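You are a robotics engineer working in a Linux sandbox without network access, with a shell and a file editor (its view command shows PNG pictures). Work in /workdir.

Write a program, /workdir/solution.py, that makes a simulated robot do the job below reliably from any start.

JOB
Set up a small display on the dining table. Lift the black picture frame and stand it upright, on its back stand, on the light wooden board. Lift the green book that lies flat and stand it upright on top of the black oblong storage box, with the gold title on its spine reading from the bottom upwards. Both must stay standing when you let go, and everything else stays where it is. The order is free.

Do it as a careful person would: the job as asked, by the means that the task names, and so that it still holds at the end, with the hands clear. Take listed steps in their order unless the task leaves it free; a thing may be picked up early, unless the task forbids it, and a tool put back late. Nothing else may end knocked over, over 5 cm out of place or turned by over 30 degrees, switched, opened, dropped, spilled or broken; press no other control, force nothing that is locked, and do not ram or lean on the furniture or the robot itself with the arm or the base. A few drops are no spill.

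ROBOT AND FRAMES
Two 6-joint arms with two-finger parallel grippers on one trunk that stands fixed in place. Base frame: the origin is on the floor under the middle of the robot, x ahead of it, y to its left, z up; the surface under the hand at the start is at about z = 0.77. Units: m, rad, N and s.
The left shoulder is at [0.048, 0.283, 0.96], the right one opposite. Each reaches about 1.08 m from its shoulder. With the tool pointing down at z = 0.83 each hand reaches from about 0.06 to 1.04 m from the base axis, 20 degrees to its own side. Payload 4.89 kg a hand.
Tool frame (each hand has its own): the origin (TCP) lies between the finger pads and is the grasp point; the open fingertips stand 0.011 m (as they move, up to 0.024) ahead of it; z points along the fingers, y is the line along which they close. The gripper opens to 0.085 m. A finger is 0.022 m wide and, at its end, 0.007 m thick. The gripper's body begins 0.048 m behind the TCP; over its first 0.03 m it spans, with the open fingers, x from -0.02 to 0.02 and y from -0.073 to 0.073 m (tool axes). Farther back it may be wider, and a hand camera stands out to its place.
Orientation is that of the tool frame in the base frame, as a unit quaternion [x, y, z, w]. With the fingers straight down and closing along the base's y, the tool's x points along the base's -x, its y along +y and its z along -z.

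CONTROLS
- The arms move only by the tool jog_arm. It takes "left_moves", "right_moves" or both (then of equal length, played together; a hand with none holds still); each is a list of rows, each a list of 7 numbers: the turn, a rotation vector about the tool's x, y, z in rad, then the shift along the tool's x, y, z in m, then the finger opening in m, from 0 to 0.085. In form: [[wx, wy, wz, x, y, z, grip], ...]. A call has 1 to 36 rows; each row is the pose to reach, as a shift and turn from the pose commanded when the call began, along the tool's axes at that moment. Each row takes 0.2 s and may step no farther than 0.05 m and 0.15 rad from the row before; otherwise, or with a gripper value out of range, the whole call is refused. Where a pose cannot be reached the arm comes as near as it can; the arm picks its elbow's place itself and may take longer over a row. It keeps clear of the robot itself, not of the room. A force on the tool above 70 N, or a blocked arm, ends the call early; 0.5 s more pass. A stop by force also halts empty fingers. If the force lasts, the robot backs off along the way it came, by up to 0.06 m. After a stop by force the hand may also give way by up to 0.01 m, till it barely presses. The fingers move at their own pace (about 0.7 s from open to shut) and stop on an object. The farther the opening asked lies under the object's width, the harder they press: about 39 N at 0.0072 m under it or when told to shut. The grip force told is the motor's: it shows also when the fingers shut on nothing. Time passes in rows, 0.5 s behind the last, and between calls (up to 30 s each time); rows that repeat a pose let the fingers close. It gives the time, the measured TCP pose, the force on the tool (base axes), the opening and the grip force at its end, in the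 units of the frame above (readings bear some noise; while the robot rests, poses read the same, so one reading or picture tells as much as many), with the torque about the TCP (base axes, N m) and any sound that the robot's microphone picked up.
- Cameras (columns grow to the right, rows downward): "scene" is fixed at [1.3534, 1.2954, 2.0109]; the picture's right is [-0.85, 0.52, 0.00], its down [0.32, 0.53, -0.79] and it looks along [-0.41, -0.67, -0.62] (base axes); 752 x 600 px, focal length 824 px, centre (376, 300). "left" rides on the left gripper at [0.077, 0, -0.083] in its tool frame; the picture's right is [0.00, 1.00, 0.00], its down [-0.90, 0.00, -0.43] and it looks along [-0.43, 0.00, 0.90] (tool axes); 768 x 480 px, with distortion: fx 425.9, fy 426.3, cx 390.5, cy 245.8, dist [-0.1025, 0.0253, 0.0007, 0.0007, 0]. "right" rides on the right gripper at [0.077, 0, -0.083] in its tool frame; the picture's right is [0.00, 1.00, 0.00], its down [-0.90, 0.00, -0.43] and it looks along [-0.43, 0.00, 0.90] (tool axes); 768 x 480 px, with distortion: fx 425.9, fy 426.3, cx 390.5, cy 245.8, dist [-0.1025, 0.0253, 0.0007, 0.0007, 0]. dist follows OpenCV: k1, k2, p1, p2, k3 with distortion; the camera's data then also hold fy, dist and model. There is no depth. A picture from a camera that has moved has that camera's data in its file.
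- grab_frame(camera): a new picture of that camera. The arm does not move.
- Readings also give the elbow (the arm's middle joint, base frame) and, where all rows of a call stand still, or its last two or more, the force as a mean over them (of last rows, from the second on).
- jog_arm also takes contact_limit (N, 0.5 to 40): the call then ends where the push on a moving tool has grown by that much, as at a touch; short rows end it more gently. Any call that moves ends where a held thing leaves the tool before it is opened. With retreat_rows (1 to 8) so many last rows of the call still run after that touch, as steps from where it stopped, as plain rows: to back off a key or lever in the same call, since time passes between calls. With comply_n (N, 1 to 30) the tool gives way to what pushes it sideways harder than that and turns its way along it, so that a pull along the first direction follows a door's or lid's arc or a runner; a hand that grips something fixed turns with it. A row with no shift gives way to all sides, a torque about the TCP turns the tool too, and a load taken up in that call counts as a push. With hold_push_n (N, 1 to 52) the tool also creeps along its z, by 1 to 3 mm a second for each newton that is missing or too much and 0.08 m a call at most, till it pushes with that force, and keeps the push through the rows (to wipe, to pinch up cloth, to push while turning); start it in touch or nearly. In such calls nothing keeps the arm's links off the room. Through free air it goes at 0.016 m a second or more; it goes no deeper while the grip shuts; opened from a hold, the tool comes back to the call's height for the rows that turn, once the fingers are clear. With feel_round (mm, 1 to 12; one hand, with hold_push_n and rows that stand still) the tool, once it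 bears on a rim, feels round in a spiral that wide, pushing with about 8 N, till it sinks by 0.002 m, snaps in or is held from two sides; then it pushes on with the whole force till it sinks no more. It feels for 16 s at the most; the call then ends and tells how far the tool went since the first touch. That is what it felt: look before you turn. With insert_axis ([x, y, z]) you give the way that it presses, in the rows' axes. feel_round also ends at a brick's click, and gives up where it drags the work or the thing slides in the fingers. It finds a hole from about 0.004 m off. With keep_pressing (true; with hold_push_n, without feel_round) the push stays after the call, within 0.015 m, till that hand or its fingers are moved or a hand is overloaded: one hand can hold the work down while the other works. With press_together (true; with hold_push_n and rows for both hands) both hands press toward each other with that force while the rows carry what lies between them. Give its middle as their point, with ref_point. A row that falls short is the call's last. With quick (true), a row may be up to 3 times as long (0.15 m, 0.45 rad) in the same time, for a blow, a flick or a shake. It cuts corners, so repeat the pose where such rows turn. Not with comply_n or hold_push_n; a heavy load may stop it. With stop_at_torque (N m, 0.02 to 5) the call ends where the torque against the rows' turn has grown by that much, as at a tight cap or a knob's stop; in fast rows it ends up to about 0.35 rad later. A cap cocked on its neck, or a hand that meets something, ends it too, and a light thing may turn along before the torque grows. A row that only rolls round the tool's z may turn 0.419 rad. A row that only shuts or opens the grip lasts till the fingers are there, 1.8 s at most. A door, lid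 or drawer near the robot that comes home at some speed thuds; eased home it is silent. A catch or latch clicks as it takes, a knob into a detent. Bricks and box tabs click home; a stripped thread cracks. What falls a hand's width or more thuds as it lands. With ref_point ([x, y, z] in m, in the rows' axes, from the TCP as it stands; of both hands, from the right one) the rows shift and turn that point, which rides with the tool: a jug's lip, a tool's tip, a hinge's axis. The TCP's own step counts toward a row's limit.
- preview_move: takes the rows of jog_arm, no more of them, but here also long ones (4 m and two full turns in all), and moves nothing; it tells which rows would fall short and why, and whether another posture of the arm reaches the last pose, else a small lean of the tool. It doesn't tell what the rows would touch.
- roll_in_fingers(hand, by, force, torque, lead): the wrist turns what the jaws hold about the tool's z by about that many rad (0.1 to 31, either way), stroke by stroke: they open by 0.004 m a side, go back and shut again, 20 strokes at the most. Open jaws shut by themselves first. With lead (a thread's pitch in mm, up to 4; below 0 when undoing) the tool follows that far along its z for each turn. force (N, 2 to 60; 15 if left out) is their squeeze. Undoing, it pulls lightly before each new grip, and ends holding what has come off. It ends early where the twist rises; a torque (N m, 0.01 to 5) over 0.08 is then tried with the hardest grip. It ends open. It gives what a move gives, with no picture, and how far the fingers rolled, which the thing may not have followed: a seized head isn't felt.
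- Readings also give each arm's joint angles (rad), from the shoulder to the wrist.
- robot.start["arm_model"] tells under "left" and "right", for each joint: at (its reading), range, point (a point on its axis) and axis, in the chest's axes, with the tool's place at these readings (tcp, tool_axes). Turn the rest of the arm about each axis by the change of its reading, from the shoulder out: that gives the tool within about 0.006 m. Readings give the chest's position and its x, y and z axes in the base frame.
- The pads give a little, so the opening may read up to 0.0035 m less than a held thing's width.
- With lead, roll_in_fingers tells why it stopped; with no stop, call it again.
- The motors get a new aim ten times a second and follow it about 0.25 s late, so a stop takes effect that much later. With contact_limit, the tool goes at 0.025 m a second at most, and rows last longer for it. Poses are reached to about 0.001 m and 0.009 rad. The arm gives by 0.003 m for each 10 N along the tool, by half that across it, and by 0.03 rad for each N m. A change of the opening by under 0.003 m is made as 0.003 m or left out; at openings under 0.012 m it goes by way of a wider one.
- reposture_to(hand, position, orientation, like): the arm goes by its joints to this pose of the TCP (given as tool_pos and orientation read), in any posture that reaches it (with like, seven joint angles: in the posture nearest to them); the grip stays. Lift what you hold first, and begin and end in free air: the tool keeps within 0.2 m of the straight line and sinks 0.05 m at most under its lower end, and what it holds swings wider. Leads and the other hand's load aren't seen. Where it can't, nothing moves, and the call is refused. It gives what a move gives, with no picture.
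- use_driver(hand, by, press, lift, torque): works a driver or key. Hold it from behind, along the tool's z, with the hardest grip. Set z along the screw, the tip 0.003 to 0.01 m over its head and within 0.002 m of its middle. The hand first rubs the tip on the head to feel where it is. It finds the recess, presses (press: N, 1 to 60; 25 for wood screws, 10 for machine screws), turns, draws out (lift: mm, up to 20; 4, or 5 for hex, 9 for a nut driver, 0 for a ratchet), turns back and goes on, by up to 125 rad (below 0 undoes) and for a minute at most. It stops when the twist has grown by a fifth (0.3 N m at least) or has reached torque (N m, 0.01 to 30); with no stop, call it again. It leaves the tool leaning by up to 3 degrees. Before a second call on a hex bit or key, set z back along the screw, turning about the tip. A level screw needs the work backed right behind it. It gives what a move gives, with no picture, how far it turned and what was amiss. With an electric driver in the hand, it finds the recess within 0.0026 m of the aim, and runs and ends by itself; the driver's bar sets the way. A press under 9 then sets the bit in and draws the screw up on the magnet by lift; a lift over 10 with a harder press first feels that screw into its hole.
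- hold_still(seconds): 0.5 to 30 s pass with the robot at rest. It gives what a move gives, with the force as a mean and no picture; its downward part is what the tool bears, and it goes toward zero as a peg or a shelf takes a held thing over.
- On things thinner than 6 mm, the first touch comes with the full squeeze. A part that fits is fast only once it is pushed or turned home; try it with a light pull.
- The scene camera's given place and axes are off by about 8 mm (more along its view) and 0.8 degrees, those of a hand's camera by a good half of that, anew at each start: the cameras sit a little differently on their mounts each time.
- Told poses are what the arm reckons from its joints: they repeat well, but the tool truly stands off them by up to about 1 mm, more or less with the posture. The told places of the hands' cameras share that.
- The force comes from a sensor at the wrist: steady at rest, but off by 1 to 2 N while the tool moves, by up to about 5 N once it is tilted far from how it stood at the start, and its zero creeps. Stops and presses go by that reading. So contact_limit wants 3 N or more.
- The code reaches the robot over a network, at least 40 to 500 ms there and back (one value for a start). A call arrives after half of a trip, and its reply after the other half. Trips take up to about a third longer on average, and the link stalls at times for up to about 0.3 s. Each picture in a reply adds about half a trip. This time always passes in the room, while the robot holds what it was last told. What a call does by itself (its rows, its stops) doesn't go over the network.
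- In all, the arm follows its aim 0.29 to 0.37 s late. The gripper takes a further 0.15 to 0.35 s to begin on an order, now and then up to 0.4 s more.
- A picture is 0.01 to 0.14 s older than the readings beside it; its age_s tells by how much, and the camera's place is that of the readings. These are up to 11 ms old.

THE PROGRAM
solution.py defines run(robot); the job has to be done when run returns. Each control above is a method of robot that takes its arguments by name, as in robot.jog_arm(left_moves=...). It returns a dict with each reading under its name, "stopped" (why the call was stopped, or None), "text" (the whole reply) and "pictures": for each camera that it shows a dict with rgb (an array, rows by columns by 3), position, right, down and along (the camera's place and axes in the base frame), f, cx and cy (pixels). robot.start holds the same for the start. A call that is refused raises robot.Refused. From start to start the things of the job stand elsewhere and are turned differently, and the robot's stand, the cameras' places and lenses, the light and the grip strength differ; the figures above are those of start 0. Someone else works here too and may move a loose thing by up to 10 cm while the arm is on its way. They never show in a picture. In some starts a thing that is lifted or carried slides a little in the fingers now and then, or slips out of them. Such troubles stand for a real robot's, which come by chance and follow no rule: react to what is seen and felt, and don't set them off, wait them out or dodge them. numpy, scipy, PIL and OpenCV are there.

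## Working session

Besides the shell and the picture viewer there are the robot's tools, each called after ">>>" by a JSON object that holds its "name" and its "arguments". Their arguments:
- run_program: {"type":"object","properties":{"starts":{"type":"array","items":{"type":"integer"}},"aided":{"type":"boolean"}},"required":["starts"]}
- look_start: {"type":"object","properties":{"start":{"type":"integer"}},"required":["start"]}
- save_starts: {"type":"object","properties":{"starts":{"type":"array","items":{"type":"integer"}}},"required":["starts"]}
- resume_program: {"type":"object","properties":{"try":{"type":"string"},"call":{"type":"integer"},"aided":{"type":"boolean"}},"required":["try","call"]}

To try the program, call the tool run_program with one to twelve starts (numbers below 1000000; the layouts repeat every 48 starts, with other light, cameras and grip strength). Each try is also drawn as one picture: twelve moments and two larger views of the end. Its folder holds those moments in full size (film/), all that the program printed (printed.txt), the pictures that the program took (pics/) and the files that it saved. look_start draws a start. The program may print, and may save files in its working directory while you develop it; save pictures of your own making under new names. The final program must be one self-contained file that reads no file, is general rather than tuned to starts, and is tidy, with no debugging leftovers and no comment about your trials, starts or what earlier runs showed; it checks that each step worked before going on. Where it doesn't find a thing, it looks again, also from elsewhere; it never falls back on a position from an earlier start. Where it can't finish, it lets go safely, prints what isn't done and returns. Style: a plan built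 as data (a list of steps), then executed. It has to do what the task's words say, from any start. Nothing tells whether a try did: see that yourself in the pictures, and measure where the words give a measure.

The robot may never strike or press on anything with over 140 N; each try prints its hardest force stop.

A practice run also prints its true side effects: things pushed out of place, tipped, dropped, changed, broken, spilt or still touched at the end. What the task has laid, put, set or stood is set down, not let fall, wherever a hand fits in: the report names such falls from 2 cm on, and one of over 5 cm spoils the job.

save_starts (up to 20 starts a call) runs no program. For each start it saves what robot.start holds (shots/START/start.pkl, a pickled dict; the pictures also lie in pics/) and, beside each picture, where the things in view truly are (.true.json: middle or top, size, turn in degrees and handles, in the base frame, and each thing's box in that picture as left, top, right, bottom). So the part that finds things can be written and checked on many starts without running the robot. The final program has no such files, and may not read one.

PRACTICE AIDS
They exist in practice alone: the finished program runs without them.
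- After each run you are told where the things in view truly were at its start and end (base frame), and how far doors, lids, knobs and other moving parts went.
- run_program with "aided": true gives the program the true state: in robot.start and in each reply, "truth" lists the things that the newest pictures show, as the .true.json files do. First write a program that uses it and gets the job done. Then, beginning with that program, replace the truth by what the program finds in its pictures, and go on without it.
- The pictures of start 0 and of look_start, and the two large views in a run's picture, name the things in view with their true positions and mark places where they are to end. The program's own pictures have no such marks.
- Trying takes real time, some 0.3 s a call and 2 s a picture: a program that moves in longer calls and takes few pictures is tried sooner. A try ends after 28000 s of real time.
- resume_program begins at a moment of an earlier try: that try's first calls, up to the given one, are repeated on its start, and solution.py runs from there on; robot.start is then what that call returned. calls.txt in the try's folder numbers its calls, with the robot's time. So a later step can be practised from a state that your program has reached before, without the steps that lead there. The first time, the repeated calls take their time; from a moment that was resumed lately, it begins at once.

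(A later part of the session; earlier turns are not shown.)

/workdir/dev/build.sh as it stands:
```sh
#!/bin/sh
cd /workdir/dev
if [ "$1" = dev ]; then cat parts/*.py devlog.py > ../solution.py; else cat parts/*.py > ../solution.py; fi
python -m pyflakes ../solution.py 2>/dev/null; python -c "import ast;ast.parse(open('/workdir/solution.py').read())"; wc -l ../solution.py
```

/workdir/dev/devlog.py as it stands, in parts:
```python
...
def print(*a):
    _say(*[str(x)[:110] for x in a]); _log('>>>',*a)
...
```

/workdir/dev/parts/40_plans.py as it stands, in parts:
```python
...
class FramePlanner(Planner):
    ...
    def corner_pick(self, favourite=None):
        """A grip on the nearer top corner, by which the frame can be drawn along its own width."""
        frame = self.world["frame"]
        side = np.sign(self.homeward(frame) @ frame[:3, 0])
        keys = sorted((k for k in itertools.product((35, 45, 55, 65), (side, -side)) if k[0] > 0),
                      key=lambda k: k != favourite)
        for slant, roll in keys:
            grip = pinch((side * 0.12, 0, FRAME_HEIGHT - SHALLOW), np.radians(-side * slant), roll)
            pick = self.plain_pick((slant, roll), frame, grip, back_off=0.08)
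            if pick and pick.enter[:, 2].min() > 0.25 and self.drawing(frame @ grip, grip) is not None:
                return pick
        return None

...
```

```bash
cd /workdir && sed -n 850,1230p solution.py
```

```text
    def pick(self, favourite=None):
        """The grip with which the book can be brought to the best place on the box."""
        book, picks = self.world["book"], []
        roomy = Space(self.arm, solids(self.world, ("book", "canister")), self.other)
        for key, grip in top_grips(BOOK_HEIGHT):
            short = self.shortfall(grip)
            pick = self.plain_pick(key, book @ shift(UP * short), grip, self.bend(book @ grip), 0.048)
            if pick and (goals := self.goals(grip)):
                tight = max(0.0, 0.04 - roomy.clearance(pick.enter).min())
                cost = goals[0][0] + 0.0005 * abs(key[0]) + tight - 0.03 * (key == favourite)
                picks.append((cost, pick._replace(short=short)))
        for _, pick in sorted(picks, key=lambda ranked: ranked[0]):
            lift = self.lift(self.arm.tool(pick.enter[-1]), pick.grip)
            if lift is not None and self.carry(self.arm.tool(lift[-1]), pick.grip):
                return pick
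        return None


class InterimPlanner(BookPlanner):
    """Stands the book up on the canister that it lay on, where it can be taken anew with any slant."""

    def goals(self, grip):
        return [(0, self.world["canister"] @ standing(0, 0, CANISTER_TOP, yaw)) for yaw in np.arange(12) * np.pi / 6]


# ---------------------------------------------------------------- pictures

BLACK, GREEN, TAN, PALE = range(4)
# The mix of log red, green and blue that rises where a picture passes on to each colour.
CUES = np.array([(-1.5, 0, 1), (-1.5, 1.5, 0), (-1, 2.6, -1), (-0.3, 0.8, 0)], np.float32)
# What else may show at an edge of each colour: between the book's green covers lie its pale pages.
OR_ELSE = np.array([BLACK, PALE, TAN, PALE])

# What a camera sees of each thing.
Part = namedtuple("Part", "block rounding colour")
PANE = block((-0.106, -0.0035, 0.039), (0.106, 0.009, 0.291))
PANEL = SHAPES["frame"][0].corners()[[0, -1]]
LOOKS = {
    "frame": [Part(block(PANEL[0], (0.145, 0.011, 0.039)), 0.0035, BLACK),
              Part(block((-0.145, -0.011, 0.291), PANEL[1]), 0.0035, BLACK),
              Part(block(PANEL[0], (-0.106, 0.011, FRAME_HEIGHT)), 0.0035, BLACK),
              Part(block((0.106, -0.011, 0), PANEL[1]), 0.0035, BLACK),
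              Part(PANE, 0, PALE), Part(SHAPES["frame"][1], 0.001, BLACK)],
    "book": [Part(SHAPES["book"][0], 0.001, GREEN)],
    "board": [Part(SHAPES["board"][0], 0.004, TAN)],
    "box": [Part(SHAPES["box"][0], 0.01, BLACK)],
}


def edges_of(part, spacing=0.012):
    """Points along a part's twelve edges, each with the normals of the two faces that meet there."""
    half, rows = part.block.half - part.rounding, []
    for axis, signs in itertools.product(range(3), itertools.product((-1, 1), repeat=2)):
        first, second = np.delete(np.eye(3), axis, 0) * np.array(signs)[:, None]
        count = int(2 * half[axis] / spacing)
        rows += [((first + second) * half + np.eye(3)[axis] * (i - (count - 1) / 2) * spacing, first, second)
                 for i in range(count)]
    points, first, second = np.swapaxes(rows, 0, 1)
    return apply(part.block.pose, points), first, second


EDGES = {name: [edges_of(part) for part in parts] for name, parts in LOOKS.items()}


def entry(solid, eye, points):
    """How far along each ray from the eye (0) to a point (1) a block is met; infinite where it is missed."""
    origin, rays = (eye - solid.pose[:3, 3]) @ solid.pose[:3, :3], (points - eye) @ solid.pose[:3, :3] + 1e-12
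    ends = (-solid.half - origin) / rays, (solid.half - origin) / rays
    enters, leaves = np.minimum(*ends).max(-1), np.maximum(*ends).min(-1)
    return np.where((enters < leaves) & (leaves > 0), enters, np.inf)


def ramp(value, low, high):
    return np.clip((value - low) / (high - low), 0, 1)


def sample(image, pixels):
    """An image's values at pixels (..., 2)."""
    flat = np.zeros((pixels.size // 2048 + 1, 1024, 2), np.float32)
    flat.reshape(-1)[:pixels.size] = pixels.ravel()
    values = cv2.remap(image, flat, None, cv2.INTER_LINEAR, borderMode=cv2.BORDER_REPLICATE)
    return values.reshape((-1,) + image.shape[2:])[:pixels.size // 2].reshape(pixels.shape[:-1] + image.shape[2:])


class View:
    """One picture with its camera's lens and pose, and the arms' spheres (centres, radii), which may hide things."""

    def __init__(self, picture, spheres):
        self.spheres = spheres
        self.told = self.pose = camera_pose(picture)
        self.focal = np.array([picture["f"], picture.get("fy", picture["f"])])
        self.centre = np.array([picture["cx"], picture["cy"]])
        self.distortion = picture.get("dist", np.zeros(5))
        self.rgb = picture["rgb"]
        logs = np.log(cv2.GaussianBlur(self.rgb.astype(np.float32), (0, 0), 0.8) + 12)
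        self.cues = logs @ CUES.T
        light, red, yellow = logs[..., 1], logs[..., 0] - logs[..., 1], logs[..., 1] - logs[..., 2]
        green = ramp(0.5 * yellow - red, 0.08, 0.25)
        self.colours = np.stack([
            ramp(self.cues[..., BLACK], -2.85, -2.35) * (1 - green), green,
            ramp(yellow - 0.8 * red, -0.06, 0.04) * ramp(light, 4.2, 4.8) * ramp(yellow, -0.03, 0.1) * (1 - green),
            ramp(-red, -0.25, -0.1) * ramp(light, 3.9, 4.7) * (1 - green)], -1)

    @property
    def eye(self):
        return self.pose[:3, 3]

    def project(self, points):
        """Pixels of points, and whether they lie in the picture."""
        local = (points - self.eye) @ self.pose[:3, :3]
        flat = np.clip(local[..., :2] / np.maximum(local[..., 2:], 1e-3), -1.5, 1.5)
        k1, k2, p1, p2, k3 = self.distortion
        r2, tangential = (flat ** 2).sum(-1, keepdims=True), np.array([p2, p1])
        warped = flat * (1 + r2 * (k1 + r2 * (k2 + r2 * k3)) + 2 * (flat @ tangential)[..., None]) + r2 * tangential
        pixels = warped * self.focal + self.centre
        inside = (pixels > 4).all(-1) & (pixels < np.array(self.rgb.shape[1::-1]) - 5).all(-1)
        return pixels, inside & (local[..., 2] > 0.03)

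    def sees(self, points, world):
        """Whether points lie in the picture, and behind neither an arm nor one of the things."""
        rays, centres, radii = points - self.eye, self.spheres[0] - self.eye, self.spheres[1]
        length, squares = np.linalg.norm(rays, axis=-1), (centres ** 2).sum(1)
        ahead = (squares > (radii + 0.004) ** 2) & (centres @ self.pose[:3, 2] > 0)
        along = unit(rays) @ centres[ahead].T
        crossed = (along > np.sqrt(squares[ahead] - radii[ahead] ** 2)) & (along < length[:, None])
        clear = self.project(points)[1] & ~crossed.any(1)
        for solid in solids(world, ("canister",)):
            clear &= entry(solid, self.eye, points) > 1 - 0.003 / length
        return clear

    def outline(self, name, place, others):
        """Where a thing's outline should show: points (base frame), their outward normals and the colours inside."""
        eye, found = apply(inverse(place), self.eye)[0], []
        for part, (points, first, second) in zip(LOOKS[name], EDGES[name]):
            facing = [((eye - points) * face).sum(1, keepdims=True) for face in (first, second)]
            rim = (facing[0] * facing[1] < 0)[:, 0]
            normals = unit(first * np.abs(facing[1]) + second * np.abs(facing[0]))[rim]
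            points = points[rim] + part.rounding * normals
            shows = np.ones(len(points), bool)
            for beside in LOOKS[name]:
                if beside.colour != part.colour:
                    shows &= entry(beside.block, eye, points - 0.0005 * normals) > 0.999
                elif beside is not part:
                    shows &= np.isinf(entry(beside.block, eye, points + 0.003 * normals))
            found.append((points[shows], normals[shows], np.full(shows.sum(), part.colour)))
        points, normals, colours = (np.concatenate(column) for column in zip(*found))
        points, normals = apply(place, points), normals @ place[:3, :3].T
        shows = self.sees(points, others)
        return points[shows], normals[shows], colours[shows]

    def edges(self, points, normals, colours, reach):
        """For points of an outline: pixels outward to the best edge near each, its strength, and pixels a metre."""
        pixels = self.project(points)[0]
        outward = (self.project(points + 1e-4 * normals)[0] - pixels) / 1e-4
        scale, outward = np.linalg.norm(outward, axis=1), unit(outward)
        offsets = np.arange(-np.ceil(2.5 * reach) - 3, np.ceil(2.5 * reach) + 4)
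        taps = (pixels[:, None, None] + offsets[:, None, None] * outward[:, None, None]
                + np.array([-2, 0, 2])[:, None] * (outward[:, ::-1] * (1, -1))[:, None, None])
        rows = np.arange(len(points))
        profile = sample(self.cues, taps).mean(2)
        step = (profile[:, :-4] + profile[:, 1:-3] - profile[:, 3:-1] - profile[:, 4:]) / 2
        step = np.maximum(step[rows, :, colours], 0.7 * step[rows, :, OR_ELSE[colours]])
        before, peak, after, offsets = step[:, :-2], step[:, 1:-1], step[:, 2:], offsets[3:-3]
        strength = ramp(peak, 0.08, 0.4) * ((peak >= before) & (peak > after))
        best = (strength * np.exp(-0.5 * (offsets / reach) ** 2) * (1 + 0.3 * np.minimum(peak, 1))).argmax(1)
        before, peak, after = before[rows, best], peak[rows, best], after[rows, best]
        fine = 0.5 * (after - before) / np.maximum(2 * peak - before - after, 1e-6)
        return offsets[best] + np.clip(fine, -0.5, 0.5), strength[rows, best], scale

    def title_sense(self, book):
        """+1 or -1 as a title on the book's +x face reads along or against its z; 0 if none can be read there."""
        across, along = np.meshgrid(np.linspace(-0.016, 0.016, 65), np.linspace(0.025, 0.175, 301), indexing="ij")
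        pixels, inside = self.project(apply(book, np.stack([np.full_like(along, 0.075), across, along], -1)))
        if not inside.all() or sample(self.colours, pixels)[10:-10, :, GREEN].mean() < 0.25:
            return 0
        ink = cv2.GaussianBlur(np.log(sample(self.rgb.astype(np.float32), pixels)[..., 0] + 12), (0, 0), 0.8)
        strokes = np.abs(ink[:, 2:] - ink[:, :-2]).mean(1)
        strokes -= strokes.min()
        # More letters rise above the band of the small ones than hang below it.
        first, last = np.flatnonzero(strokes >= 0.6 * strokes.max())[[0, -1]]
        above, below = strokes[max(first - 9, 0):max(first - 2, 0)].sum(), strokes[last + 3:last + 10].sum()
        if strokes.max() < 0.06 or max(above, below) < 1.25 * min(above, below):
            return 0
        return 1 if above > below else -1


# ---------------------------------------------------------------- finding the things

CAMERAS = ("scene", "left", "right")
CAMERA_DOUBT = np.array([[0.006] * 3 + [0.01] * 3] + [[0.003] * 3 + [0.005] * 3] * 2).ravel()
CAMERA_DRIFT = np.array([[0.0001] * 6] + [[0.0004] * 6] * 2).ravel()

# The things in the order in which they are looked for, and the ways in which each may rest.
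UPRIGHT = shift(UP * TABLE_Z)
FLAT = pose([[0, 0, -1], [1, 0, 0], [0, -1, 0]], (BOOK_HEIGHT / 2, 0, TABLE_Z + BOOK_THICK / 2))
RESTS = {"book": [raised(rest, top) for rest in (FLAT, UPRIGHT) for top in (CANISTER_TOP, BOX_TOP, 0)],
         "frame": [UPRIGHT, raised(UPRIGHT, BOARD_TOP)], "box": [UPRIGHT], "board": [UPRIGHT]}
# A frame that has slipped from the hand may stand with one side on the board.
LEANS = {"frame": [turn(axis, sign * angle, UP * FRAME_HEIGHT / 2)
                   for axis, angle in ((X, 0.15), (Y, 0.08)) for sign in (1, -1)]}

# A thing's supposed pose, and how far it may be off: shifts along and turns about the axes of the anchor.
Guess = namedtuple("Guess", "place anchor doubt")


class Fit(namedtuple("Fit", "place visible support")):
    """A fitted pose; of its outline so many points are in view, and so many lie on edges."""

    def merit(self):
        return self.support - 0.3 * self.visible

    def holds(self, points, share):
        return self.visible >= points and self.support >= share * self.visible


def nudge(amounts):
    return pose(Rotation.from_rotvec(amounts[3:]).as_matrix(), amounts[:3])


def leverage(anchor, points, normals):
    """How far points move along their normals for each shift along and turn about the anchor's axes."""
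    return np.hstack([normals @ anchor[:3, :3], np.cross(points - anchor[:3, 3], normals) @ anchor[:3, :3]])


def resting(name, place, slack=0.02):
    """Guess for a thing that rests on a known level."""
    return Guess(place, shift(middle(name, place)), np.array([slack, slack, 0.0005, 0.001, 0.001, 6 * slack]))


def loose(name, place):
    """Guess for a thing that may also lean a little, or rest on another."""
    return Guess(place, shift(middle(name, place)), np.array([0.02, 0.02, 0.005, 0.03, 0.03, 0.12]))


def stencil(name, rest):
    """Points of a resting thing and round it, with the colour and the weight by which each speaks for it."""
    if name == "frame":
        bars = [(x, 0, z) for x in np.linspace(-0.125, 0.125, 7) for z in (0.02, 0.31)]
        bars += [(x, 0, z) for x in (-0.125, 0.125) for z in (0.08, 0.165, 0.25)]
        pane = [(x, 0, z) for x in (-0.08, 0, 0.08) for z in (0.08, 0.165, 0.25)]
        beside = [(x, 0, z) for x in (-0.175, 0.175) for z in (0.02, 0.08, 0.165, 0.25, 0.31)]
        beside += [(x, 0, 0.37) for x in np.linspace(-0.125, 0.125, 5)]
        groups = [(apply(rest, bars), BLACK, 0.7), (apply(rest, pane), PALE, 0.3), (apply(rest, beside), BLACK, -0.4)]
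    else:
        body = corners(name, rest)
        low, high, colour = body.min(0), body.max(0), LOOKS[name][0].colour
        levels = [high[2]] if high[2] - low[2] < 0.05 else [low[2] + 0.02, high[2]]
        groups = []
        for margin, weight in ((-0.012, 1), (0.022, -0.6)):
            xs, ys = (np.linspace(low[axis] - margin, high[axis] + margin, 6) for axis in (0, 1))
            rim = [(x, y, z) for x in xs for y in ys for z in levels if x in xs[[0, -1]] or y in ys[[0, -1]]]
            groups.append((np.array(rim), colour, weight))
    return [(point, colour, weight / len(points)) for points, colour, weight in groups for point in points]


class Sight:
    """Finds things in the three cameras' pictures, and learns meanwhile how the cameras truly sit."""

    def __init__(self):
        self.views = []
        self.mounts, self.covariance = np.zeros(len(CAMERA_DOUBT)), np.diag(CAMERA_DOUBT ** 2)

    def show(self, pictures, spheres):
        self.views = [View(pictures[camera], spheres) for camera in CAMERAS]
        self.covariance = self.covariance + np.diag(CAMERA_DRIFT ** 2)
        self._mount(self.mounts)

    def _mount(self, mounts):
        for view, amounts in zip(self.views, mounts.reshape(-1, 6)):
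            view.pose = view.told @ nudge(amounts)

    def candidates(self, name, rest, others, near, radius, count=4):
        """The poses, a rest shifted over the table near a place and turned, at which the colours best suit a thing."""
        cell, pad = 0.01, 25
        xs, ys = (np.arange(low - pad * cell, high + pad * cell, cell) for low, high in ((0.25, 1.3), (-0.7, 0.6)))
        ground, marks, layers = np.array(list(itertools.product(xs, ys, [0]))), stencil(name, rest), {}
        for height in {round(point[2], 3) for point, _, _ in marks}:
            points, total, weight = ground + height * UP, 0.1, 0.4
            for view in self.views:
                seen = view.sees(points, others)[:, None]
                total, weight = total + seen * sample(view.colours, view.project(points)[0]), weight + seen
            layers[height] = np.moveaxis((total / weight).reshape(len(xs), len(ys), -1), 2, 0).astype(np.float32)
        yaws = np.radians(np.arange(0, 180, 5))
        scores = np.zeros((len(yaws), len(xs) - 2 * pad, len(ys) - 2 * pad), np.float32)
        for score, yaw in zip(scores, yaws):
            cells = np.round(apply(turn(UP, yaw), [point for point, _, _ in marks])[:, :2] / cell).astype(int) + pad
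            for (i, j), (point, colour, weight) in zip(cells, marks):
                score += weight * layers[round(point[2], 3)][colour, i:i + len(score), j:j + score.shape[1]]
        scores *= np.hypot(xs[pad:-pad, None] - near[0], ys[pad:-pad] - near[1]) < radius
        found, best = [], scores.max()
        while len(found) < count and scores.max() > max(0.15, 0.6 * best):
            k, i, j = np.unravel_index(scores.argmax(), scores.shape)
            found.append(standing(xs[i + pad], ys[j + pad], 0, yaws[k]) @ rest)
            scores[np.arange(k - 4, k + 5) % len(yaws), max(i - 5, 0):i + 6, max(j - 5, 0):j + 6] = 0
        return found

    def fit(self, guesses, others, learn=False):
        """Shift the guessed things, and the cameras on their mounts, till the outlines lie on the pictures' edges."""
        size = len(self.mounts)
        certainties = [np.diag(guess.doubt ** -2.0) for guess in guesses.values()]
        prior = block_diag(np.linalg.inv(self.covariance), *certainties)
        state = mean = np.concatenate([self.mounts, np.zeros(6 * len(guesses))])
        for reach in (9, 6, 4, 2.5, 1.5, 1.5):
            self._mount(state[:size])
            places = {name: guess.anchor @ nudge(amounts) @ inverse(guess.anchor) @ guess.place
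                      for (name, guess), amounts in zip(guesses.items(), state[size:].reshape(-1, 6))}
            slopes, offsets, strengths, fits = [], [], [], {}
            for number, (name, guess) in enumerate(guesses.items()):
                around = {other: place for other, place in {**others, **places}.items() if other != name}
                visible = support = 0
                for camera, view in enumerate(self.views):
                    points, normals, colours = view.outline(name, places[name], around)
                    offset, strength, scale = view.edges(points, normals, colours, reach)
                    slope = np.zeros((len(points), len(state)))
                    slope[:, 6 * camera:6 * camera + 6] = -leverage(view.pose, points, normals)
                    slope[:, size + 6 * number:size + 6 * number + 6] = leverage(guess.anchor, points, normals)
                    # An edge is good to about a pixel, and the shapes to half a millimetre.
                    error = np.hypot(1, 0.0005 * scale)
                    slopes.append(slope * (scale / error)[:, None])
                    offsets.append(offset / error)
                    strengths.append(strength)
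                    visible += len(points)
                    support += (np.minimum(2 * strength, 1) * (np.abs(offset) < 1.8 * error)).sum()
                fits[name] = Fit(places[name], visible, support)
            slopes, offsets, strengths = np.vstack(slopes), np.concatenate(offsets), np.concatenate(strengths)
            change = np.zeros(len(state))
            for tolerance in (reach, 0.6 * reach, 0.4 * reach, 0.4 * reach):
                # Neighbouring points err alike, so each counts for only a share.
                weights = 0.15 * strengths / (1 + ((offsets - slopes @ change) / max(tolerance, 1)) ** 2) ** 2
                information = prior + slopes.T @ (weights[:, None] * slopes)
                change = np.linalg.solve(information, slopes.T @ (weights * offsets) + prior @ (mean - state))
            state = state + change
        if learn:
            self.mounts, self.covariance = state[:size], np.linalg.inv(information)[:size, :size]
        self._mount(self.mounts)
        return fits


class Scene:
    """Where the things were last seen, and how a held one sits in the hand (grip: the tool's pose in its frame)."""

    def __init__(self, rig):
        self.rig, self.sight = rig, Sight()
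        self.places, self.seen, self.handled = {}, set(), set()
        self.held = self.hand = self.grip = None

    def hold(self, name, hand, grip):
        self.held, self.hand, self.grip = name, hand, grip
        self.handled.add(name)

    def release(self):
        if self.held:
            self.places[self.held] = self.rig.tool(self.hand) @ inverse(self.grip)
        self.held = self.hand = self.grip = None

    def look(self, pictures=None, everywhere=False):
        self.sight.show(pictures or self.rig.pictures(CAMERAS), self.rig.all_spheres())
        if self.held:
            self.places[self.held] = self.rig.tool(self.hand) @ inverse(self.grip)
        guesses = {}
        for name in RESTS:
            if guess := self._in_hand(name) if name == self.held else self._at_rest(name, everywhere):
                guesses[name], self.places[name] = guess, guess.place
        self.seen = set(guesses)
        if guesses:
            for name, fit in self.sight.fit(guesses, self.places, learn=True).items():
                self.places[name] = fit.place
        if self.held:
            self.grip = inverse(self.places[self.held]) @ self.rig.tool(self.hand)
        if "book" in self.seen - self.handled:
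            # The canister is hidden by the book, which lies on it with its middle.
            if abs(underside("book", self.places["book"]) - TABLE_Z - CANISTER_TOP) < 0.005:
                self.places["canister"] = standing(*middle("book", self.places["book"])[:2], TABLE_Z, 0)

    def _fit(self, name, guess):
        return self.sight.fit({name: guess}, self.places)[name]

    def _in_hand(self, name):
        """A held thing may have slid or swivelled between the pads, but hardly moved any other way."""
        tool, doubt = self.rig.tool(self.hand), np.array([0.01, 0.001, 0.02, 0.03, 0.1, 0.015])
        fits = [self._fit(name, Guess(raised(self.places[name], -slide), tool, doubt)) for slide in (0, 0.018, 0.036)]
```

```bash
cd /workdir && sed -n 1230,1612p solution.py
```

```text
        fits = [self._fit(name, Guess(raised(self.places[name], -slide), tool, doubt)) for slide in (0, 0.018, 0.036)]
        best = max(fits, key=Fit.merit)
        return Guess(best.place, tool, doubt) if best.holds(40, 0.45) else None

    def _at_rest(self, name, everywhere):
        """A thing is where it was if its outline still suits well there; else it is searched for."""
        known, level, fits, region = self.places.get(name), None, [], (TABLE_MIDDLE, np.inf)
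        if known is not None:
            level = settled(name, known, self.places)
            guess = loose(name, known) if level is None else resting(name, level)
            fits = [fit for fit in [self._facing(name, guess, 8)] if fit.holds(30, 0.45)]
            if not everywhere:
                region = middle(name, known), 0.35 if level is None else 0.16
        if not any(fit.holds(30, 0.75) for fit in fits):
            others = {other: place for other, place in self.places.items() if other != name}
            places = [place for rest in RESTS[name] for place in self.sight.candidates(name, rest, others, *region)]
            guesses = [resting(name, place) for place in places if settled(name, place, others) is not None]
            if known is not None and level is None:
                guesses += [loose(name, place @ lean) for place in places for lean in LEANS.get(name, ())]
            fits += [fit for fit in (self._facing(name, guess, 0) for guess in guesses) if fit.holds(60, 0.6)]
        if not fits:
            return None
        place = max(fits, key=Fit.merit).place
        if known is not None:
            place = min(lookalikes(name, place), key=lambda alike: gap(alike, known)[1])
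        level = settled(name, place, self.places)
        return loose(name, place) if level is None else resting(name, level)

    def _facing(self, name, guess, habit):
        """The fit from a guess. The frame is also tried facing about, which has to win by more than the habit."""
        fit = self._fit(name, guess)
        if name == "frame":
            about = self._fit(name, guess._replace(place=half_turned(name, fit.place, UP)))
            return about if about.merit() > fit.merit() + habit else fit
        return fit


# ---------------------------------------------------------------- the steps

# guard: the change of force at which carrying stops, for a thing that is carried close over the table.
Task = namedtuple("Task", "thing base hand planner thickness pace guard")

ATTEMPTS, REGRIPS = 10, 5
# Places for the hand cameras to watch from. The later pairs serve when a thing isn't found.
POSTS = [{"right": (0.30, -0.40, 1.50), "left": (0.30, 0.42, 1.50)},
         {"right": (0.50, -0.55, 1.42), "left": (0.50, 0.50, 1.45)},
         {"right": (0.48, -0.24, 1.45), "left": (0.46, 0.2, 1.45)}]


def aimed(eye, target):
    along = unit(np.subtract(target, eye))
    right = unit(np.cross(UP, along))
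    return pose(np.stack([right, np.cross(along, right), along], 1), eye)


def has_moved(before, after):
    return differ(before, after, 0.012, 0.07)


def needed(found, lack, kind=Trouble):
    if found is None:
        raise kind(lack)
    return found


class Work:
    """The steps of the job. Each one checks its outcome, and raises Trouble if it didn't work."""

    def __init__(self, robot):
        self.rig = Rig(robot)
        self.scene = Scene(self.rig)
        self.scene.look(robot.start["pictures"])
        self.places = self.scene.places
        self.pick = self.origin = self.goal = None
        self.title_read, self.set_down_things, self.regrips = False, set(), REGRIPS
        # The moves (joint angles, finger opening) made since the hand was last where it could let go.
        self.trail = []

    def planner(self, task):
        return task.planner(self.rig, self.places, task.hand, task.thing)

    def travel(self, hand, goal, pause=0.0):
        """Bring an empty hand to joint angles; from far off, only till it is within the pause's distance of them."""
        arm = self.rig.arms[hand]
        for _ in range(3):
            room = Planner(self.rig, self.places, hand).room
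            q = filled(needed(room.route(self.rig.joints(hand), goal), f"no free way for the {hand} arm"), 0.04)
            distance = np.linalg.norm((arm.tool(q) - arm.tool(goal))[:, :3, 3], axis=1)
            stops = np.flatnonzero((distance >= pause) & (np.abs(q[:, 4]) > BENT))
            stopped = self.rig.follow(hand, q[:stops[-1] + 1] if distance[0] > 1.5 * pause and len(stops) else q, BRISK)
            if stopped != ASTRAY:
                break
        if stopped:
            raise Trouble(f"the {hand} arm stopped on its way: {stopped}")

    def aim(self, hand, eye, target):
        """Bring a hand's camera to a place, looking at a target. False if it can't get there."""
        tool = aimed(eye, target) @ inverse(self.rig.mounts[hand])
        if not differ(tool, self.rig.tool(hand), 0.03, 0.1):
            return True
        room = Planner(self.rig, self.places, hand).room
        q = room.follows(tool[None], 1, 0.03)
        if q is None or room.route(self.rig.joints(hand), q[0]) is None:
            return False
        self.travel(hand, q[0])
        return True

    def watch(self, task):
        """Look at a task's thing and base with both hands well clear, from one pair of posts after another."""
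        wanted = [task.thing, task.base]
        for posts in POSTS:
            target = TABLE_MIDDLE
            if posts is POSTS[0] and all(name in self.places for name in RESTS):
                target = np.mean([middle(name, self.places[name]) for name in wanted], 0) * (1, 1, 0) + target * UP
            for hand in (task.hand, OTHER[task.hand]):
                self.aim(hand, posts[hand], target)
            self.scene.look(everywhere=posts is not POSTS[0])
            if self.scene.seen.issuperset(wanted) and all(name in self.places for name in RESTS):
                return
        if missing := [name for name in wanted if name not in self.scene.seen]:
            raise DeadEnd(f"the {missing[0]} isn't to be seen")

    def read_title(self, task):
        """Find the book's spine and the way its title reads: these tell which end is to be the top."""
        eyes = []
        for (out, up), hand, side in itertools.product(((0.27, 0.22), (0.32, 0.14), (0.2, 0.28)), OTHER, (1, -1)):
            centre, outward = middle("book", self.places["book"]), side * self.places["book"][:3, 0]
            eye = centre + out * outward + up * UP
            shoulder = self.rig.arms[hand].shoulder
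            if outward @ (shoulder - centre) > -0.1 and shoulder[1] * eye[1] > 0:
                eyes.append((hand != task.hand, hand, eye, centre + 0.05 * outward))
        for _, hand, eye, target in sorted(eyes, key=lambda entry: entry[0]):
            if not self.aim(hand, eye, target):
                continue
            self.scene.look()
            book, view = self.places["book"], self.scene.sight.views[CAMERAS.index(hand)]
            if book[:3, 0] @ (view.eye - book[:3, 3]) < 0:
                book = half_turned("book", book, UP)
            sense = view.title_sense(book) if "book" in self.scene.seen else 0
            if hand != task.hand:
                self.aim(hand, POSTS[0][hand], TABLE_MIDDLE)
            if sense:
                self.places["book"], self.title_read = book if sense > 0 else half_turned("book", book, X), True
                return
        if not self.title_read:
            raise DeadEnd("the title on the book's spine can't be read")

    def draw_nearer(self, task):
        """A frame too far off to be taken by its middle is first drawn nearer by a corner, where that is possible."""
        planner = self.planner(task)
        if planner.pick(leans=(0, 10, 18)) is None and planner.corner_pick() is not None:
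            self.reach_for(task, FramePlanner.corner_pick)
            self.grasp(task)
            way = self.planner(task).drawing(self.rig.tool(task.hand), self.scene.grip)
            self.advance(task, needed(way, "no way to draw the frame nearer"), GENTLE)
            self.let_go(task)

    def stand_up(self, task):
        """Where no one grip suits both the lying book and the box's middle, the book is first stood up in place."""
        if not lies_on_canister(self.places):
            return
        planner, interim = self.planner(task), task._replace(base="canister", planner=InterimPlanner)
        pick = planner.pick()
        if (pick is None or planner.goals(pick.grip)[0][0] > 0.06) and self.planner(interim).pick() is not None:
            for step in HANDLING:
                step(self, interim)

    def reach_for(self, task, choose=None):
        """Bring the open hand just short of the thing, looking again on the way and once there."""
        choose, key = choose or task.planner.pick, None
        for _ in range(7):
            self.pick = needed(choose(self.planner(task), key), f"no grip on the {task.thing} is within reach", DeadEnd)
            key, waiting = self.pick.key, self.pick.enter[0]
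            there = not differ(self.rig.tool(task.hand), self.rig.arms[task.hand].tool(waiting), 0.015, 0.1)
            if there and np.abs(self.rig.joints(task.hand) - waiting).max() < 0.4:
                return
            self.travel(task.hand, waiting, pause=0.16)
            self.scene.look()
            if task.thing not in self.scene.seen:
                raise Trouble(f"the {task.thing} is no longer where it was")
        raise Trouble(f"the {task.thing} doesn't stay put")

    def advance(self, task, q, pace, touch=None, may_stop=False):
        """Follow joint angles with a thing in or near the hand. Returns why it stopped early, where it may."""
        rig, hand = self.rig, task.hand
        q = np.vstack([rig.joints(hand), q])
        stopped = rig.follow(hand, q, pace, **({"contact_limit": touch} if touch else {}))
        self.trail.append((q[:np.abs(q - rig.joints(hand)).max(1).argmin() + 1], rig.opening[hand]))
        if self.scene.held and stopped:
            # Fingers that have lost their load take a moment to shut.
            rig.rest(1.5)
        if self.scene.held and ("left the tool" in (stopped or "") or not self.fingers_hold(task)):
            self.scene.release()
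            self.trail.clear()
            raise Trouble(f"the {task.thing} slipped from the fingers")
        if stopped and not may_stop:
            raise Trouble(f"the {hand} hand stopped: {stopped}")
        return stopped or ""

    def fingers_hold(self, task):
        return abs(self.rig.width(task.hand) - task.thickness) < 0.006

    def grasp(self, task):
        pick, place = self.pick, self.places[task.thing]
        self.advance(task, pick.enter, GENTLE, touch=6)
        self.scene.look()
        self.origin = self.places[task.thing]
        if task.thing not in self.scene.seen or has_moved(place, self.origin):
            raise Trouble(f"the {task.thing} has moved")
        self.set_down_things.discard(task.thing)
        if pick.tip is not None:
            self.rig.set_fingers(task.hand, pick.narrow, 4)
            self.advance(task, pick.tip, GENTLE)
        self.rig.set_fingers(task.hand, 0.0, 6)
        if not self.fingers_hold(task):
            raise Trouble(f"the fingers didn't shut on the {task.thing}")
        self.scene.hold(task.thing, task.hand, raised(pick.grip, pick.short))

    def deepen(self, task):
        """Where the fingers had to stop short, the thing is drawn out by that much, laid down and taken anew."""
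        if self.pick.short < 0.003:
            return
        rig, hand = self.rig, task.hand
        tool = rig.tool(hand)
        drawn = shift(self.pick.short * self.origin[:3, 2]) @ tool
        way = rig.straight(hand, raised(tool, SKIM), raised(drawn, SKIM), drawn)
        if way is not None:
            self.advance(task, way, CREEP)
            self.open_hand(task)
            back = needed(rig.straight(hand, tool), f"no way back onto the {task.thing}")
            self.pick = self.pick._replace(enter=back, short=0.0)
            self.grasp(task)

    def lift(self, task):
        way = self.planner(task).lift(self.rig.tool(task.hand), self.scene.grip)
        self.advance(task, needed(way, f"no way to lift the {task.thing}"), GENTLE)
        self.trail.clear()
        self.scene.look()

    def check_grip(self, task):
        """A thing that has slid far is put down and taken anew, where there is a place for that."""
        slid = self.scene.grip[2, 3] - self.pick.grip[2, 3] > 0.016
        if slid and self.regrips and self.planner(task).refuge(self.origin) is not None:
            self.regrips -= 1
            self.trail.clear()
            raise Trouble(f"the {task.thing} has slid toward the fingertips")

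    def stretches(self, hand, q, length=0.15):
        """A way cut into lengths, wherever the hand points down."""
        tools, cuts = self.rig.arms[hand].tool(q), [0]
        covered = np.cumsum(np.linalg.norm(np.diff(tools[:, :3, 3], axis=0, prepend=tools[:1, :3, 3]), axis=1))
        for i in np.flatnonzero((tools[:, 2, 2] < -0.6) & (q[:, 4] > 0.7) & (covered < covered[-1] - length / 2)):
            if covered[i] - covered[cuts[-1]] > length:
                cuts.append(i)
        return np.split(q, cuts[1:])

    def carry(self, task):
        """Bring the thing to just over its base. If it slides, or the base is moved, the way is planned anew."""
        stopped = ""
        for _ in range(12):
            self.check_grip(task)
            if "force" in stopped:
                # If the thing has come down on something, its own weight would trip the guard again.
                self.lift(task)
            grip, base = self.scene.grip, self.places[task.base]
            found = self.planner(task).carry(self.rig.tool(task.hand), grip)
            way, goal = needed(found, f"no free way for the {task.thing} to the {task.base}")
            self.goal = inverse(base) @ goal
            for stretch in self.stretches(task.hand, way):
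                stopped = self.advance(task, stretch, task.pace, task.guard, may_stop=True)
                self.scene.look()
                if stopped or differ(grip, self.scene.grip, 0.012, 0.12) or has_moved(base, self.places[task.base]):
                    break
            else:
                return
        raise Trouble(f"the {task.thing} doesn't come to rest over the {task.base}")

    def lower(self, task, place):
        """Bring the held thing to just over a pose and on down past it, till it bears. False if nothing is met."""
        rig, hand = self.rig, task.hand
        tool = place @ self.scene.grip
        height = rig.tool(hand)[2, 3] - tool[2, 3]
        q = rig.straight(hand, raised(tool, np.clip(height, 0, 0.015)), raised(tool, -0.015))
        if q is None:
            q = rig.straight(hand, raised(rig.tool(hand), -height - 0.015))
        return q is not None and "force" in self.advance(task, q, CREEP, touch=9, may_stop=True)

    def set_down(self, task):
        for _ in range(3):
            base = self.places[task.base]
            touched = self.lower(task, base @ self.goal)
            self.scene.look()
            if has_moved(base, self.places[task.base]):
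                self.lift(task)
                self.carry(task)
            elif touched and underside(task.thing, self.places[task.thing]) < TABLE_Z + TOPS[task.base] + 0.006:
                self.set_down_things.add(task.thing)
                return
        raise Trouble(f"the {task.thing} doesn't come to bear on the {task.base}")

    def open_hand(self, task):
        self.trail.clear()
        self.scene.release()
        self.rig.set_fingers(task.hand, OPEN, 8)

    def let_go(self, task):
        self.open_hand(task)
        way = self.planner(task).leaves(self.rig.tool(task.hand), self.rig.bend(task.hand))
        if way is not None:
            self.advance(task, way, STEADY)
            self.trail.clear()
        self.scene.look()

    def is_done(self, task):
        """Whether the thing was set down, and was last seen upright on its base."""
        if task.thing not in self.set_down_things:
            return False
        place = settled(task.thing, self.places[task.thing], self.places)
        return (place is not None and place[2, 2] > 0.99 and abs(place[2, 3] - TABLE_Z - TOPS[task.base]) < 0.003
                and overhang(corners(task.thing, place), task.base, self.places[task.base]).max() < 0.012)

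    def inspect(self, task):
        self.watch(task)
        if not self.is_done(task):
            raise Trouble(f"the {task.thing} doesn't stand well on the {task.base}")

    def back_out(self, task):
        """After trouble: go back to where the thing can be put down, put it down and take the hand off it."""
        rig, hand = self.rig, task.hand
        while self.trail:
            q, opening = self.trail.pop()
            if opening != rig.opening[hand]:
                self.scene.release()
                rig.set_fingers(hand, opening, 6)
            rig.follow(hand, q[::-1], STEADY, contact_limit=12)
        if self.scene.held and self.fingers_hold(task):
            self.scene.look()
            refuge = self.planner(task).refuge(self.origin)
            self.lower(task, self.origin if refuge is None else refuge)
        if rig.opening[hand] < OPEN:
            self.let_go(task)

    def attempt(self, task, steps):
        """Back out of whatever was left undone, then run steps. Returns the trouble that ended them, or None."""
        try:
            self.back_out(task)
            for step in steps:
                step(self, task)
        except Trouble as trouble:
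            print(f"{task.thing}: {trouble}")
            return trouble
        return None

    def carry_out(self, task, steps):
        """Run a task's steps, after trouble again from the first. Whatever comes of them, the hand ends empty."""
        for _ in range(ATTEMPTS):
            trouble = self.attempt(task, steps)
            if trouble is None or isinstance(trouble, DeadEnd):
                break
        for _ in range(ATTEMPTS):
            if self.attempt(task, []) is None:
                break


# ---------------------------------------------------------------- the plan

HANDLING = [Work.reach_for, Work.grasp, Work.deepen, Work.lift, Work.carry, Work.set_down, Work.let_go]
PLAN = [
    (Task("frame", "board", "right", FramePlanner, FRAME_THICK, GENTLE, 4.5),
     [Work.watch, Work.draw_nearer, *HANDLING, Work.inspect]),
    (Task("book", "box", "left", BookPlanner, BOOK_THICK, STEADY, None),
     [Work.watch, Work.read_title, Work.stand_up, *HANDLING, Work.inspect]),
]


def run(robot):
    work = Work(robot)
    # The second round puts right what has been disturbed meanwhile.
    for task, steps in PLAN * 2:
        if not work.is_done(task):
            work.carry_out(task, steps)
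    for task, _ in PLAN:
        print(f"{'Done' if work.is_done(task) else 'NOT done'}: the {task.thing} upright on the {task.base}.")
```

```bash
cd /workdir && python - <<'E'
p='dev/parts/40_plans.py'
s=open(p).read()
old='''        keys = sorted((k for k in itertools.product((35, 45, 55, 65), (side, -side)) if k[0] > 0),
                      key=lambda k: k != favourite)
        for slant, roll in keys:
'''
new='''        for slant, roll in sorted(itertools.product((35, 45, 55, 65), (side, -side)), key=lambda k: k != favourite):
'''
assert s.count(old)==1
open(p,'w').write(s.replace(old,new))
E
./dev/build.sh
awk 'length>120{print FILENAME": "FNR": "length}' solution.py
grep -n -i -E "truth|debug|open\(|pickle|\.json|imwrite|\.save|start[0-9]|trial|TODO" solution.py
python - <<'E'
import ast,re,collections
src=open('/workdir/solution.py').read()
t=ast.parse(src)
names=set()
for n in ast.walk(t):
    if isinstance(n,(ast.FunctionDef,ast.ClassDef)): names.add(n.name)
for n in t.body:
    if isinstance(n,ast.Assign):
        for tg in n.targets:
            for m in ast.walk(tg):
                if isinstance(m,ast.Name): names.add(m.id)
print([n for n in names if len(re.findall(r'\b'+n+r'\b',src))<2])
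import random,os
used={int(d.split('start')[1]) for d in os.listdir('/workdir/runs') if 'start' in d}
random.seed(20261226)
lay=list(range(48)); random.shuffle(lay)
out=[]
for l in lay:
    while True:
        n=random.randrange(2000,20800)*48+l
        if n not in used: break
    out.append(n)
for i in range(4): print(out[12*i:12*i+12],[o%48 for o in out[12*i:12*i+12]])
E
cp solution.py dev/final_v2.py; md5sum solution.py
```

```text
1610 ../solution.py
[]
[473723, 163112, 783870, 530015, 430382, 298549, 888956, 858415, 151164, 323312, 855970, 912549] [11, 8, 30, 47, 14, 37, 44, 31, 12, 32, 34, 21]
[972238, 546529, 493641, 789735, 540688, 973338, 292678, 463991, 584991, 238932, 583877, 258593] [46, 1, 9, 39, 16, 42, 22, 23, 15, 36, 5, 17]
[596435, 653224, 126579, 665154, 113348, 426854, 705115, 305472, 881596, 395018, 110381, 570578] [35, 40, 3, 18, 20, 38, 43, 0, 28, 26, 29, 2]
[334728, 823590, 760237, 944980, 846697, 404049, 847795, 275259, 209767, 129549, 470585, 519082] [24, 6, 13, 4, 25, 33, 19, 27, 7, 45, 41, 10]
fa5dd7502577c690485f3c11b3ad155e  solution.py
```

>>> {"name": "run_program", "arguments": {"starts": [473723,163112,783870,530015,430382,298549,888956,858415,151164,323312,855970,912549], "aided": false}}

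```text
start 473723: the program ran to its end; ended at 343 s after 244 calls; force stops 0; side effects: none; picture: runs/030_start473723/film.png
truly, at the start (base frame, m): standing picture middle [0.979, -0.262, 0.935], turned 66.0 degrees; board top [0.548, -0.354, 0.79], turned -125.0 degrees; book middle [0.52, 0.18, 0.933], turned -179.0 degrees; black storage box middle [0.78, 0.294, 0.832], turned -32.0 degrees; tea canister middle [0.52, 0.18, 0.837], turned 180.0 degrees; wooden board middle [0.548, -0.354, 0.78], turned -125.0 degrees
truly, at the end (base frame, m): standing picture middle [0.55, -0.349, 0.955], turned 55.0 degrees; board top [0.548, -0.354, 0.79], turned -125.0 degrees; book middle [0.779, 0.294, 0.995], turned 58.0 degrees; black storage box middle [0.78, 0.294, 0.832], turned -32.0 degrees
frame: the frame has slid toward the fingertips
frame: the frame has slid toward the fingertips
frame: the frame has slid toward the fingertips
frame: the frame has slid toward the fingertips
Done: the frame upright on the board.
Done: the book upright on the box.

start 163112: the program ran to its end; ended at 231 s after 108 calls; force stops 0; side effects: none; picture: runs/030_start163112/film.png
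truly, at the start (base frame, m): standing picture middle [0.933, -0.123, 0.935], turned -70.0 degrees; board top [0.625, -0.118, 0.79], turned 135.0 degrees; book middle [0.52, 0.18, 0.933], turned -179.0 degrees; black storage box middle [0.844, 0.252, 0.832], turned -179.0 degrees; wooden board middle [0.625, -0.118, 0.78], turned 135.0 degrees; tea canister middle [0.52, 0.18, 0.837], turned 180.0 degrees
truly, at the end (base frame, m): standing picture middle [0.626, -0.118, 0.955], turned -45.0 degrees; board top [0.625, -0.118, 0.79], turned 135.0 degrees; book middle [0.843, 0.252, 0.995], turned 91.0 degrees; black storage box middle [0.844, 0.252, 0.832], turned -179.0 degrees
Done: the frame upright on the board.
Done: the book upright on the box.

start 783870: the program ran to its end; ended at 256 s after 109 calls; force stops 0; side effects: none; picture: runs/030_start783870/film.png
truly, at the start (base frame, m): standing picture middle [0.767, -0.294, 0.935], turned -37.0 degrees; board top [0.402, -0.109, 0.79], turned -161.0 degrees; book middle [0.52, 0.23, 0.933], turned -179.0 degrees; black storage box middle [0.834, 0.402, 0.832], turned 177.0 degrees; tea canister middle [0.52, 0.23, 0.837], turned 180.0 degrees; wooden board middle [0.402, -0.109, 0.78], turned -161.0 degrees
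truly, at the end (base frame, m): standing picture middle [0.401, -0.107, 0.955], turned 20.0 degrees; board top [0.402, -0.109, 0.79], turned -161.0 degrees; book middle [0.834, 0.402, 0.995], turned 87.0 degrees; black storage box middle [0.834, 0.402, 0.832], turned 177.0 degrees
Done: the frame upright on the board.
Done: the book upright on the box.

start 530015: the program ran to its end; ended at 185 s after 110 calls; force stops 0; side effects: none; picture: runs/030_start530015/film.png
truly, at the start (base frame, m): standing picture middle [0.934, -0.346, 0.935], turned -52.0 degrees; board top [0.514, -0.276, 0.79], turned 33.0 degrees; book middle [0.52, 0.13, 0.933], turned -179.0 degrees; black storage box middle [0.868, 0.224, 0.832], turned 27.0 degrees; tea canister middle [0.52, 0.13, 0.837], turned 180.0 degrees
truly, at the end (base frame, m): standing picture middle [0.512, -0.271, 0.955], turned 33.0 degrees; board top [0.514, -0.276, 0.79], turned 33.0 degrees; book middle [0.869, 0.224, 0.995], turned -153.0 degrees; black storage box middle [0.868, 0.224, 0.832], turned 27.0 degrees
Done: the frame upright on the board.
Done: the book upright on the box.

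start 430382: the program ran to its end; ended at 287 s after 144 calls; force stops 0; side effects: none; picture: runs/030_start430382/film.png
truly, at the start (base frame, m): standing picture middle [0.985, -0.15, 0.935], turned -126.0 degrees; board top [0.53, -0.265, 0.79], turned -163.0 degrees; book middle [0.52, 0.23, 0.933], turned -179.0 degrees; black storage box middle [0.811, 0.3, 0.832], turned -55.0 degrees; tea canister middle [0.52, 0.23, 0.837], turned 180.0 degrees; wooden board middle [0.53, -0.265, 0.78], turned -163.0 degrees
truly, at the end (base frame, m): standing picture middle [0.531, -0.266, 0.955], turned -163.0 degrees; board top [0.53, -0.265, 0.79], turned -163.0 degrees; book middle [0.811, 0.299, 0.995], turned 125.0 degrees; black storage box middle [0.811, 0.3, 0.832], turned -55.0 degrees
frame: the frame has slid toward the fingertips
Done: the frame upright on the board.
Done: the book upright on the box.

start 298549: the program ran to its end; ended at 208 s after 113 calls; force stops 0; side effects: none; picture: runs/030_start298549/film.png
truly, at the start (base frame, m): standing picture middle [0.929, -0.374, 0.935], turned -42.0 degrees; board top [0.512, -0.112, 0.79], turned -8.0 degrees; book middle [0.52, 0.18, 0.933], turned -179.0 degrees; black storage box middle [0.858, 0.228, 0.832], turned 46.0 degrees; tea canister middle [0.52, 0.18, 0.837], turned 180.0 degrees
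truly, at the end (base frame, m): standing picture middle [0.512, -0.109, 0.955], turned -7.0 degrees; board top [0.512, -0.112, 0.79], turned -8.0 degrees; book middle [0.86, 0.227, 0.995], turned 48.0 degrees; black storage box middle [0.858, 0.228, 0.832], turned 46.0 degrees
Done: the frame upright on the board.
Done: the book upright on the box.

start 888956: the program ran to its end; ended at 244 s after 124 calls; force stops 0; side effects: none; picture: runs/030_start888956/film.png
truly, at the start (base frame, m): standing picture middle [1.041, -0.15, 0.935], turned -47.0 degrees; board top [0.588, -0.242, 0.79], turned -146.0 degrees; book middle [0.57, 0.18, 0.933], turned -179.0 degrees; black storage box middle [0.967, 0.204, 0.832], turned -170.0 degrees; tea canister middle [0.57, 0.18, 0.837], turned 180.0 degrees; wooden board middle [0.588, -0.242, 0.78], turned -146.0 degrees
truly, at the end (base frame, m): standing picture middle [0.588, -0.243, 0.955], turned -146.0 degrees; board top [0.588, -0.242, 0.79], turned -146.0 degrees; book middle [0.966, 0.203, 0.995], turned -140.0 degrees; black storage box middle [0.967, 0.204, 0.832], turned -170.0 degrees
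Done: the frame upright on the board.
Done: the book upright on the box.

start 858415: the program ran to its end; ended at 252 s after 113 calls; force stops 0; side effects: none; picture: runs/030_start858415/film.png
truly, at the start (base frame, m): standing picture middle [0.903, -0.375, 0.935], turned -145.0 degrees; board top [0.482, -0.339, 0.79], turned 97.0 degrees; book middle [0.52, 0.18, 0.933], turned -179.0 degrees; black storage box middle [0.833, 0.263, 0.832], turned 20.0 degrees; tea canister middle [0.52, 0.18, 0.837], turned -180.0 degrees; wooden board middle [0.482, -0.339, 0.78], turned 97.0 degrees
truly, at the end (base frame, m): standing picture middle [0.484, -0.341, 0.955], turned -84.0 degrees; board top [0.482, -0.339, 0.79], turned 97.0 degrees; book middle [0.833, 0.265, 0.995], turned 110.0 degrees; black storage box middle [0.833, 0.263, 0.832], turned 20.0 degrees
Done: the frame upright on the board.
Done: the book upright on the box.

start 151164: the program ran to its end; ended at 258 s after 142 calls; force stops 0; side effects: none; picture: runs/030_start151164/film.png
truly, at the start (base frame, m): standing picture middle [0.752, -0.083, 0.935], turned -137.0 degrees; board top [0.402, -0.11, 0.79], turned 167.0 degrees; book middle [0.47, 0.23, 0.933], turned -179.0 degrees; black storage box middle [0.801, 0.381, 0.832], turned -22.0 degrees; wooden board middle [0.402, -0.11, 0.78], turned 167.0 degrees; tea box middle [0.85, 0.83, 1.085], turned 150.0 degrees; tea canister middle [0.47, 0.23, 0.837], turned 180.0 degrees; baking spray can middle [0.68, 0.92, 1.16], turned 159.0 degrees
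truly, at the end (base frame, m): standing picture middle [0.401, -0.111, 0.955], turned -13.0 degrees; board top [0.402, -0.11, 0.79], turned 167.0 degrees; book middle [0.802, 0.381, 0.995], turned 68.0 degrees; black storage box middle [0.801, 0.381, 0.832], turned -22.0 degrees
frame: the frame has slid toward the fingertips
Done: the frame upright on the board.
Done: the book upright on the box.

start 323312: the program ran to its end; ended at 202 s after 109 calls; force stops 0; side effects: none; picture: runs/030_start323312/film.png
truly, at the start (base frame, m): standing picture middle [0.755, -0.113, 0.935], turned 166.0 degrees; board top [0.603, -0.408, 0.79], turned -34.0 degrees; book middle [0.52, 0.13, 0.933], turned -179.0 degrees; black storage box middle [0.805, 0.233, 0.832], turned 76.0 degrees; tea canister middle [0.52, 0.13, 0.837], turned 180.0 degrees
truly, at the end (base frame, m): standing picture middle [0.603, -0.409, 0.955], turned 146.0 degrees; board top [0.603, -0.408, 0.79], turned -34.0 degrees; book middle [0.804, 0.232, 0.995], turned 76.0 degrees; black storage box middle [0.805, 0.233, 0.832], turned 76.0 degrees
Done: the frame upright on the board.
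Done: the book upright on the box.

start 855970: the program ran to its end; ended at 193 s after 111 calls; force stops 0; side effects: none; picture: runs/030_start855970/film.png
truly, at the start (base frame, m): standing picture middle [0.855, -0.34, 0.935], turned 88.0 degrees; board top [0.56, -0.309, 0.79], turned 54.0 degrees; book middle [0.52, 0.18, 0.933], turned -179.0 degrees; black storage box middle [0.851, 0.237, 0.832], turned -114.0 degrees; tea canister middle [0.52, 0.18, 0.837], turned -180.0 degrees; wooden board middle [0.56, -0.309, 0.78], turned 54.0 degrees
truly, at the end (base frame, m): standing picture middle [0.561, -0.306, 0.955], turned 54.0 degrees; board top [0.56, -0.309, 0.79], turned 54.0 degrees; book middle [0.851, 0.237, 0.995], turned 66.0 degrees; black storage box middle [0.851, 0.237, 0.832], turned -114.0 degrees
Done: the frame upright on the board.
Done: the book upright on the box.

start 912549: the program ran to its end; ended at 231 s after 111 calls; force stops 0; side effects: none; picture: runs/030_start912549/film.png
truly, at the start (base frame, m): standing picture middle [0.933, -0.316, 0.935], turned 102.0 degrees; board top [0.544, -0.25, 0.79], turned 136.0 degrees; book middle [0.52, 0.18, 0.933], turned -179.0 degrees; black storage box middle [0.86, 0.074, 0.832], turned 180.0 degrees; tea canister middle [0.52, 0.18, 0.837], turned 180.0 degrees; wooden board middle [0.544, -0.25, 0.78], turned 136.0 degrees
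truly, at the end (base frame, m): standing picture middle [0.544, -0.251, 0.955], turned 136.0 degrees; board top [0.544, -0.25, 0.79], turned 136.0 degrees; book middle [0.839, 0.074, 0.995], turned -120.0 degrees; black storage box middle [0.86, 0.074, 0.832], turned 180.0 degrees
Done: the frame upright on the board.
Done: the book upright on the box.
```

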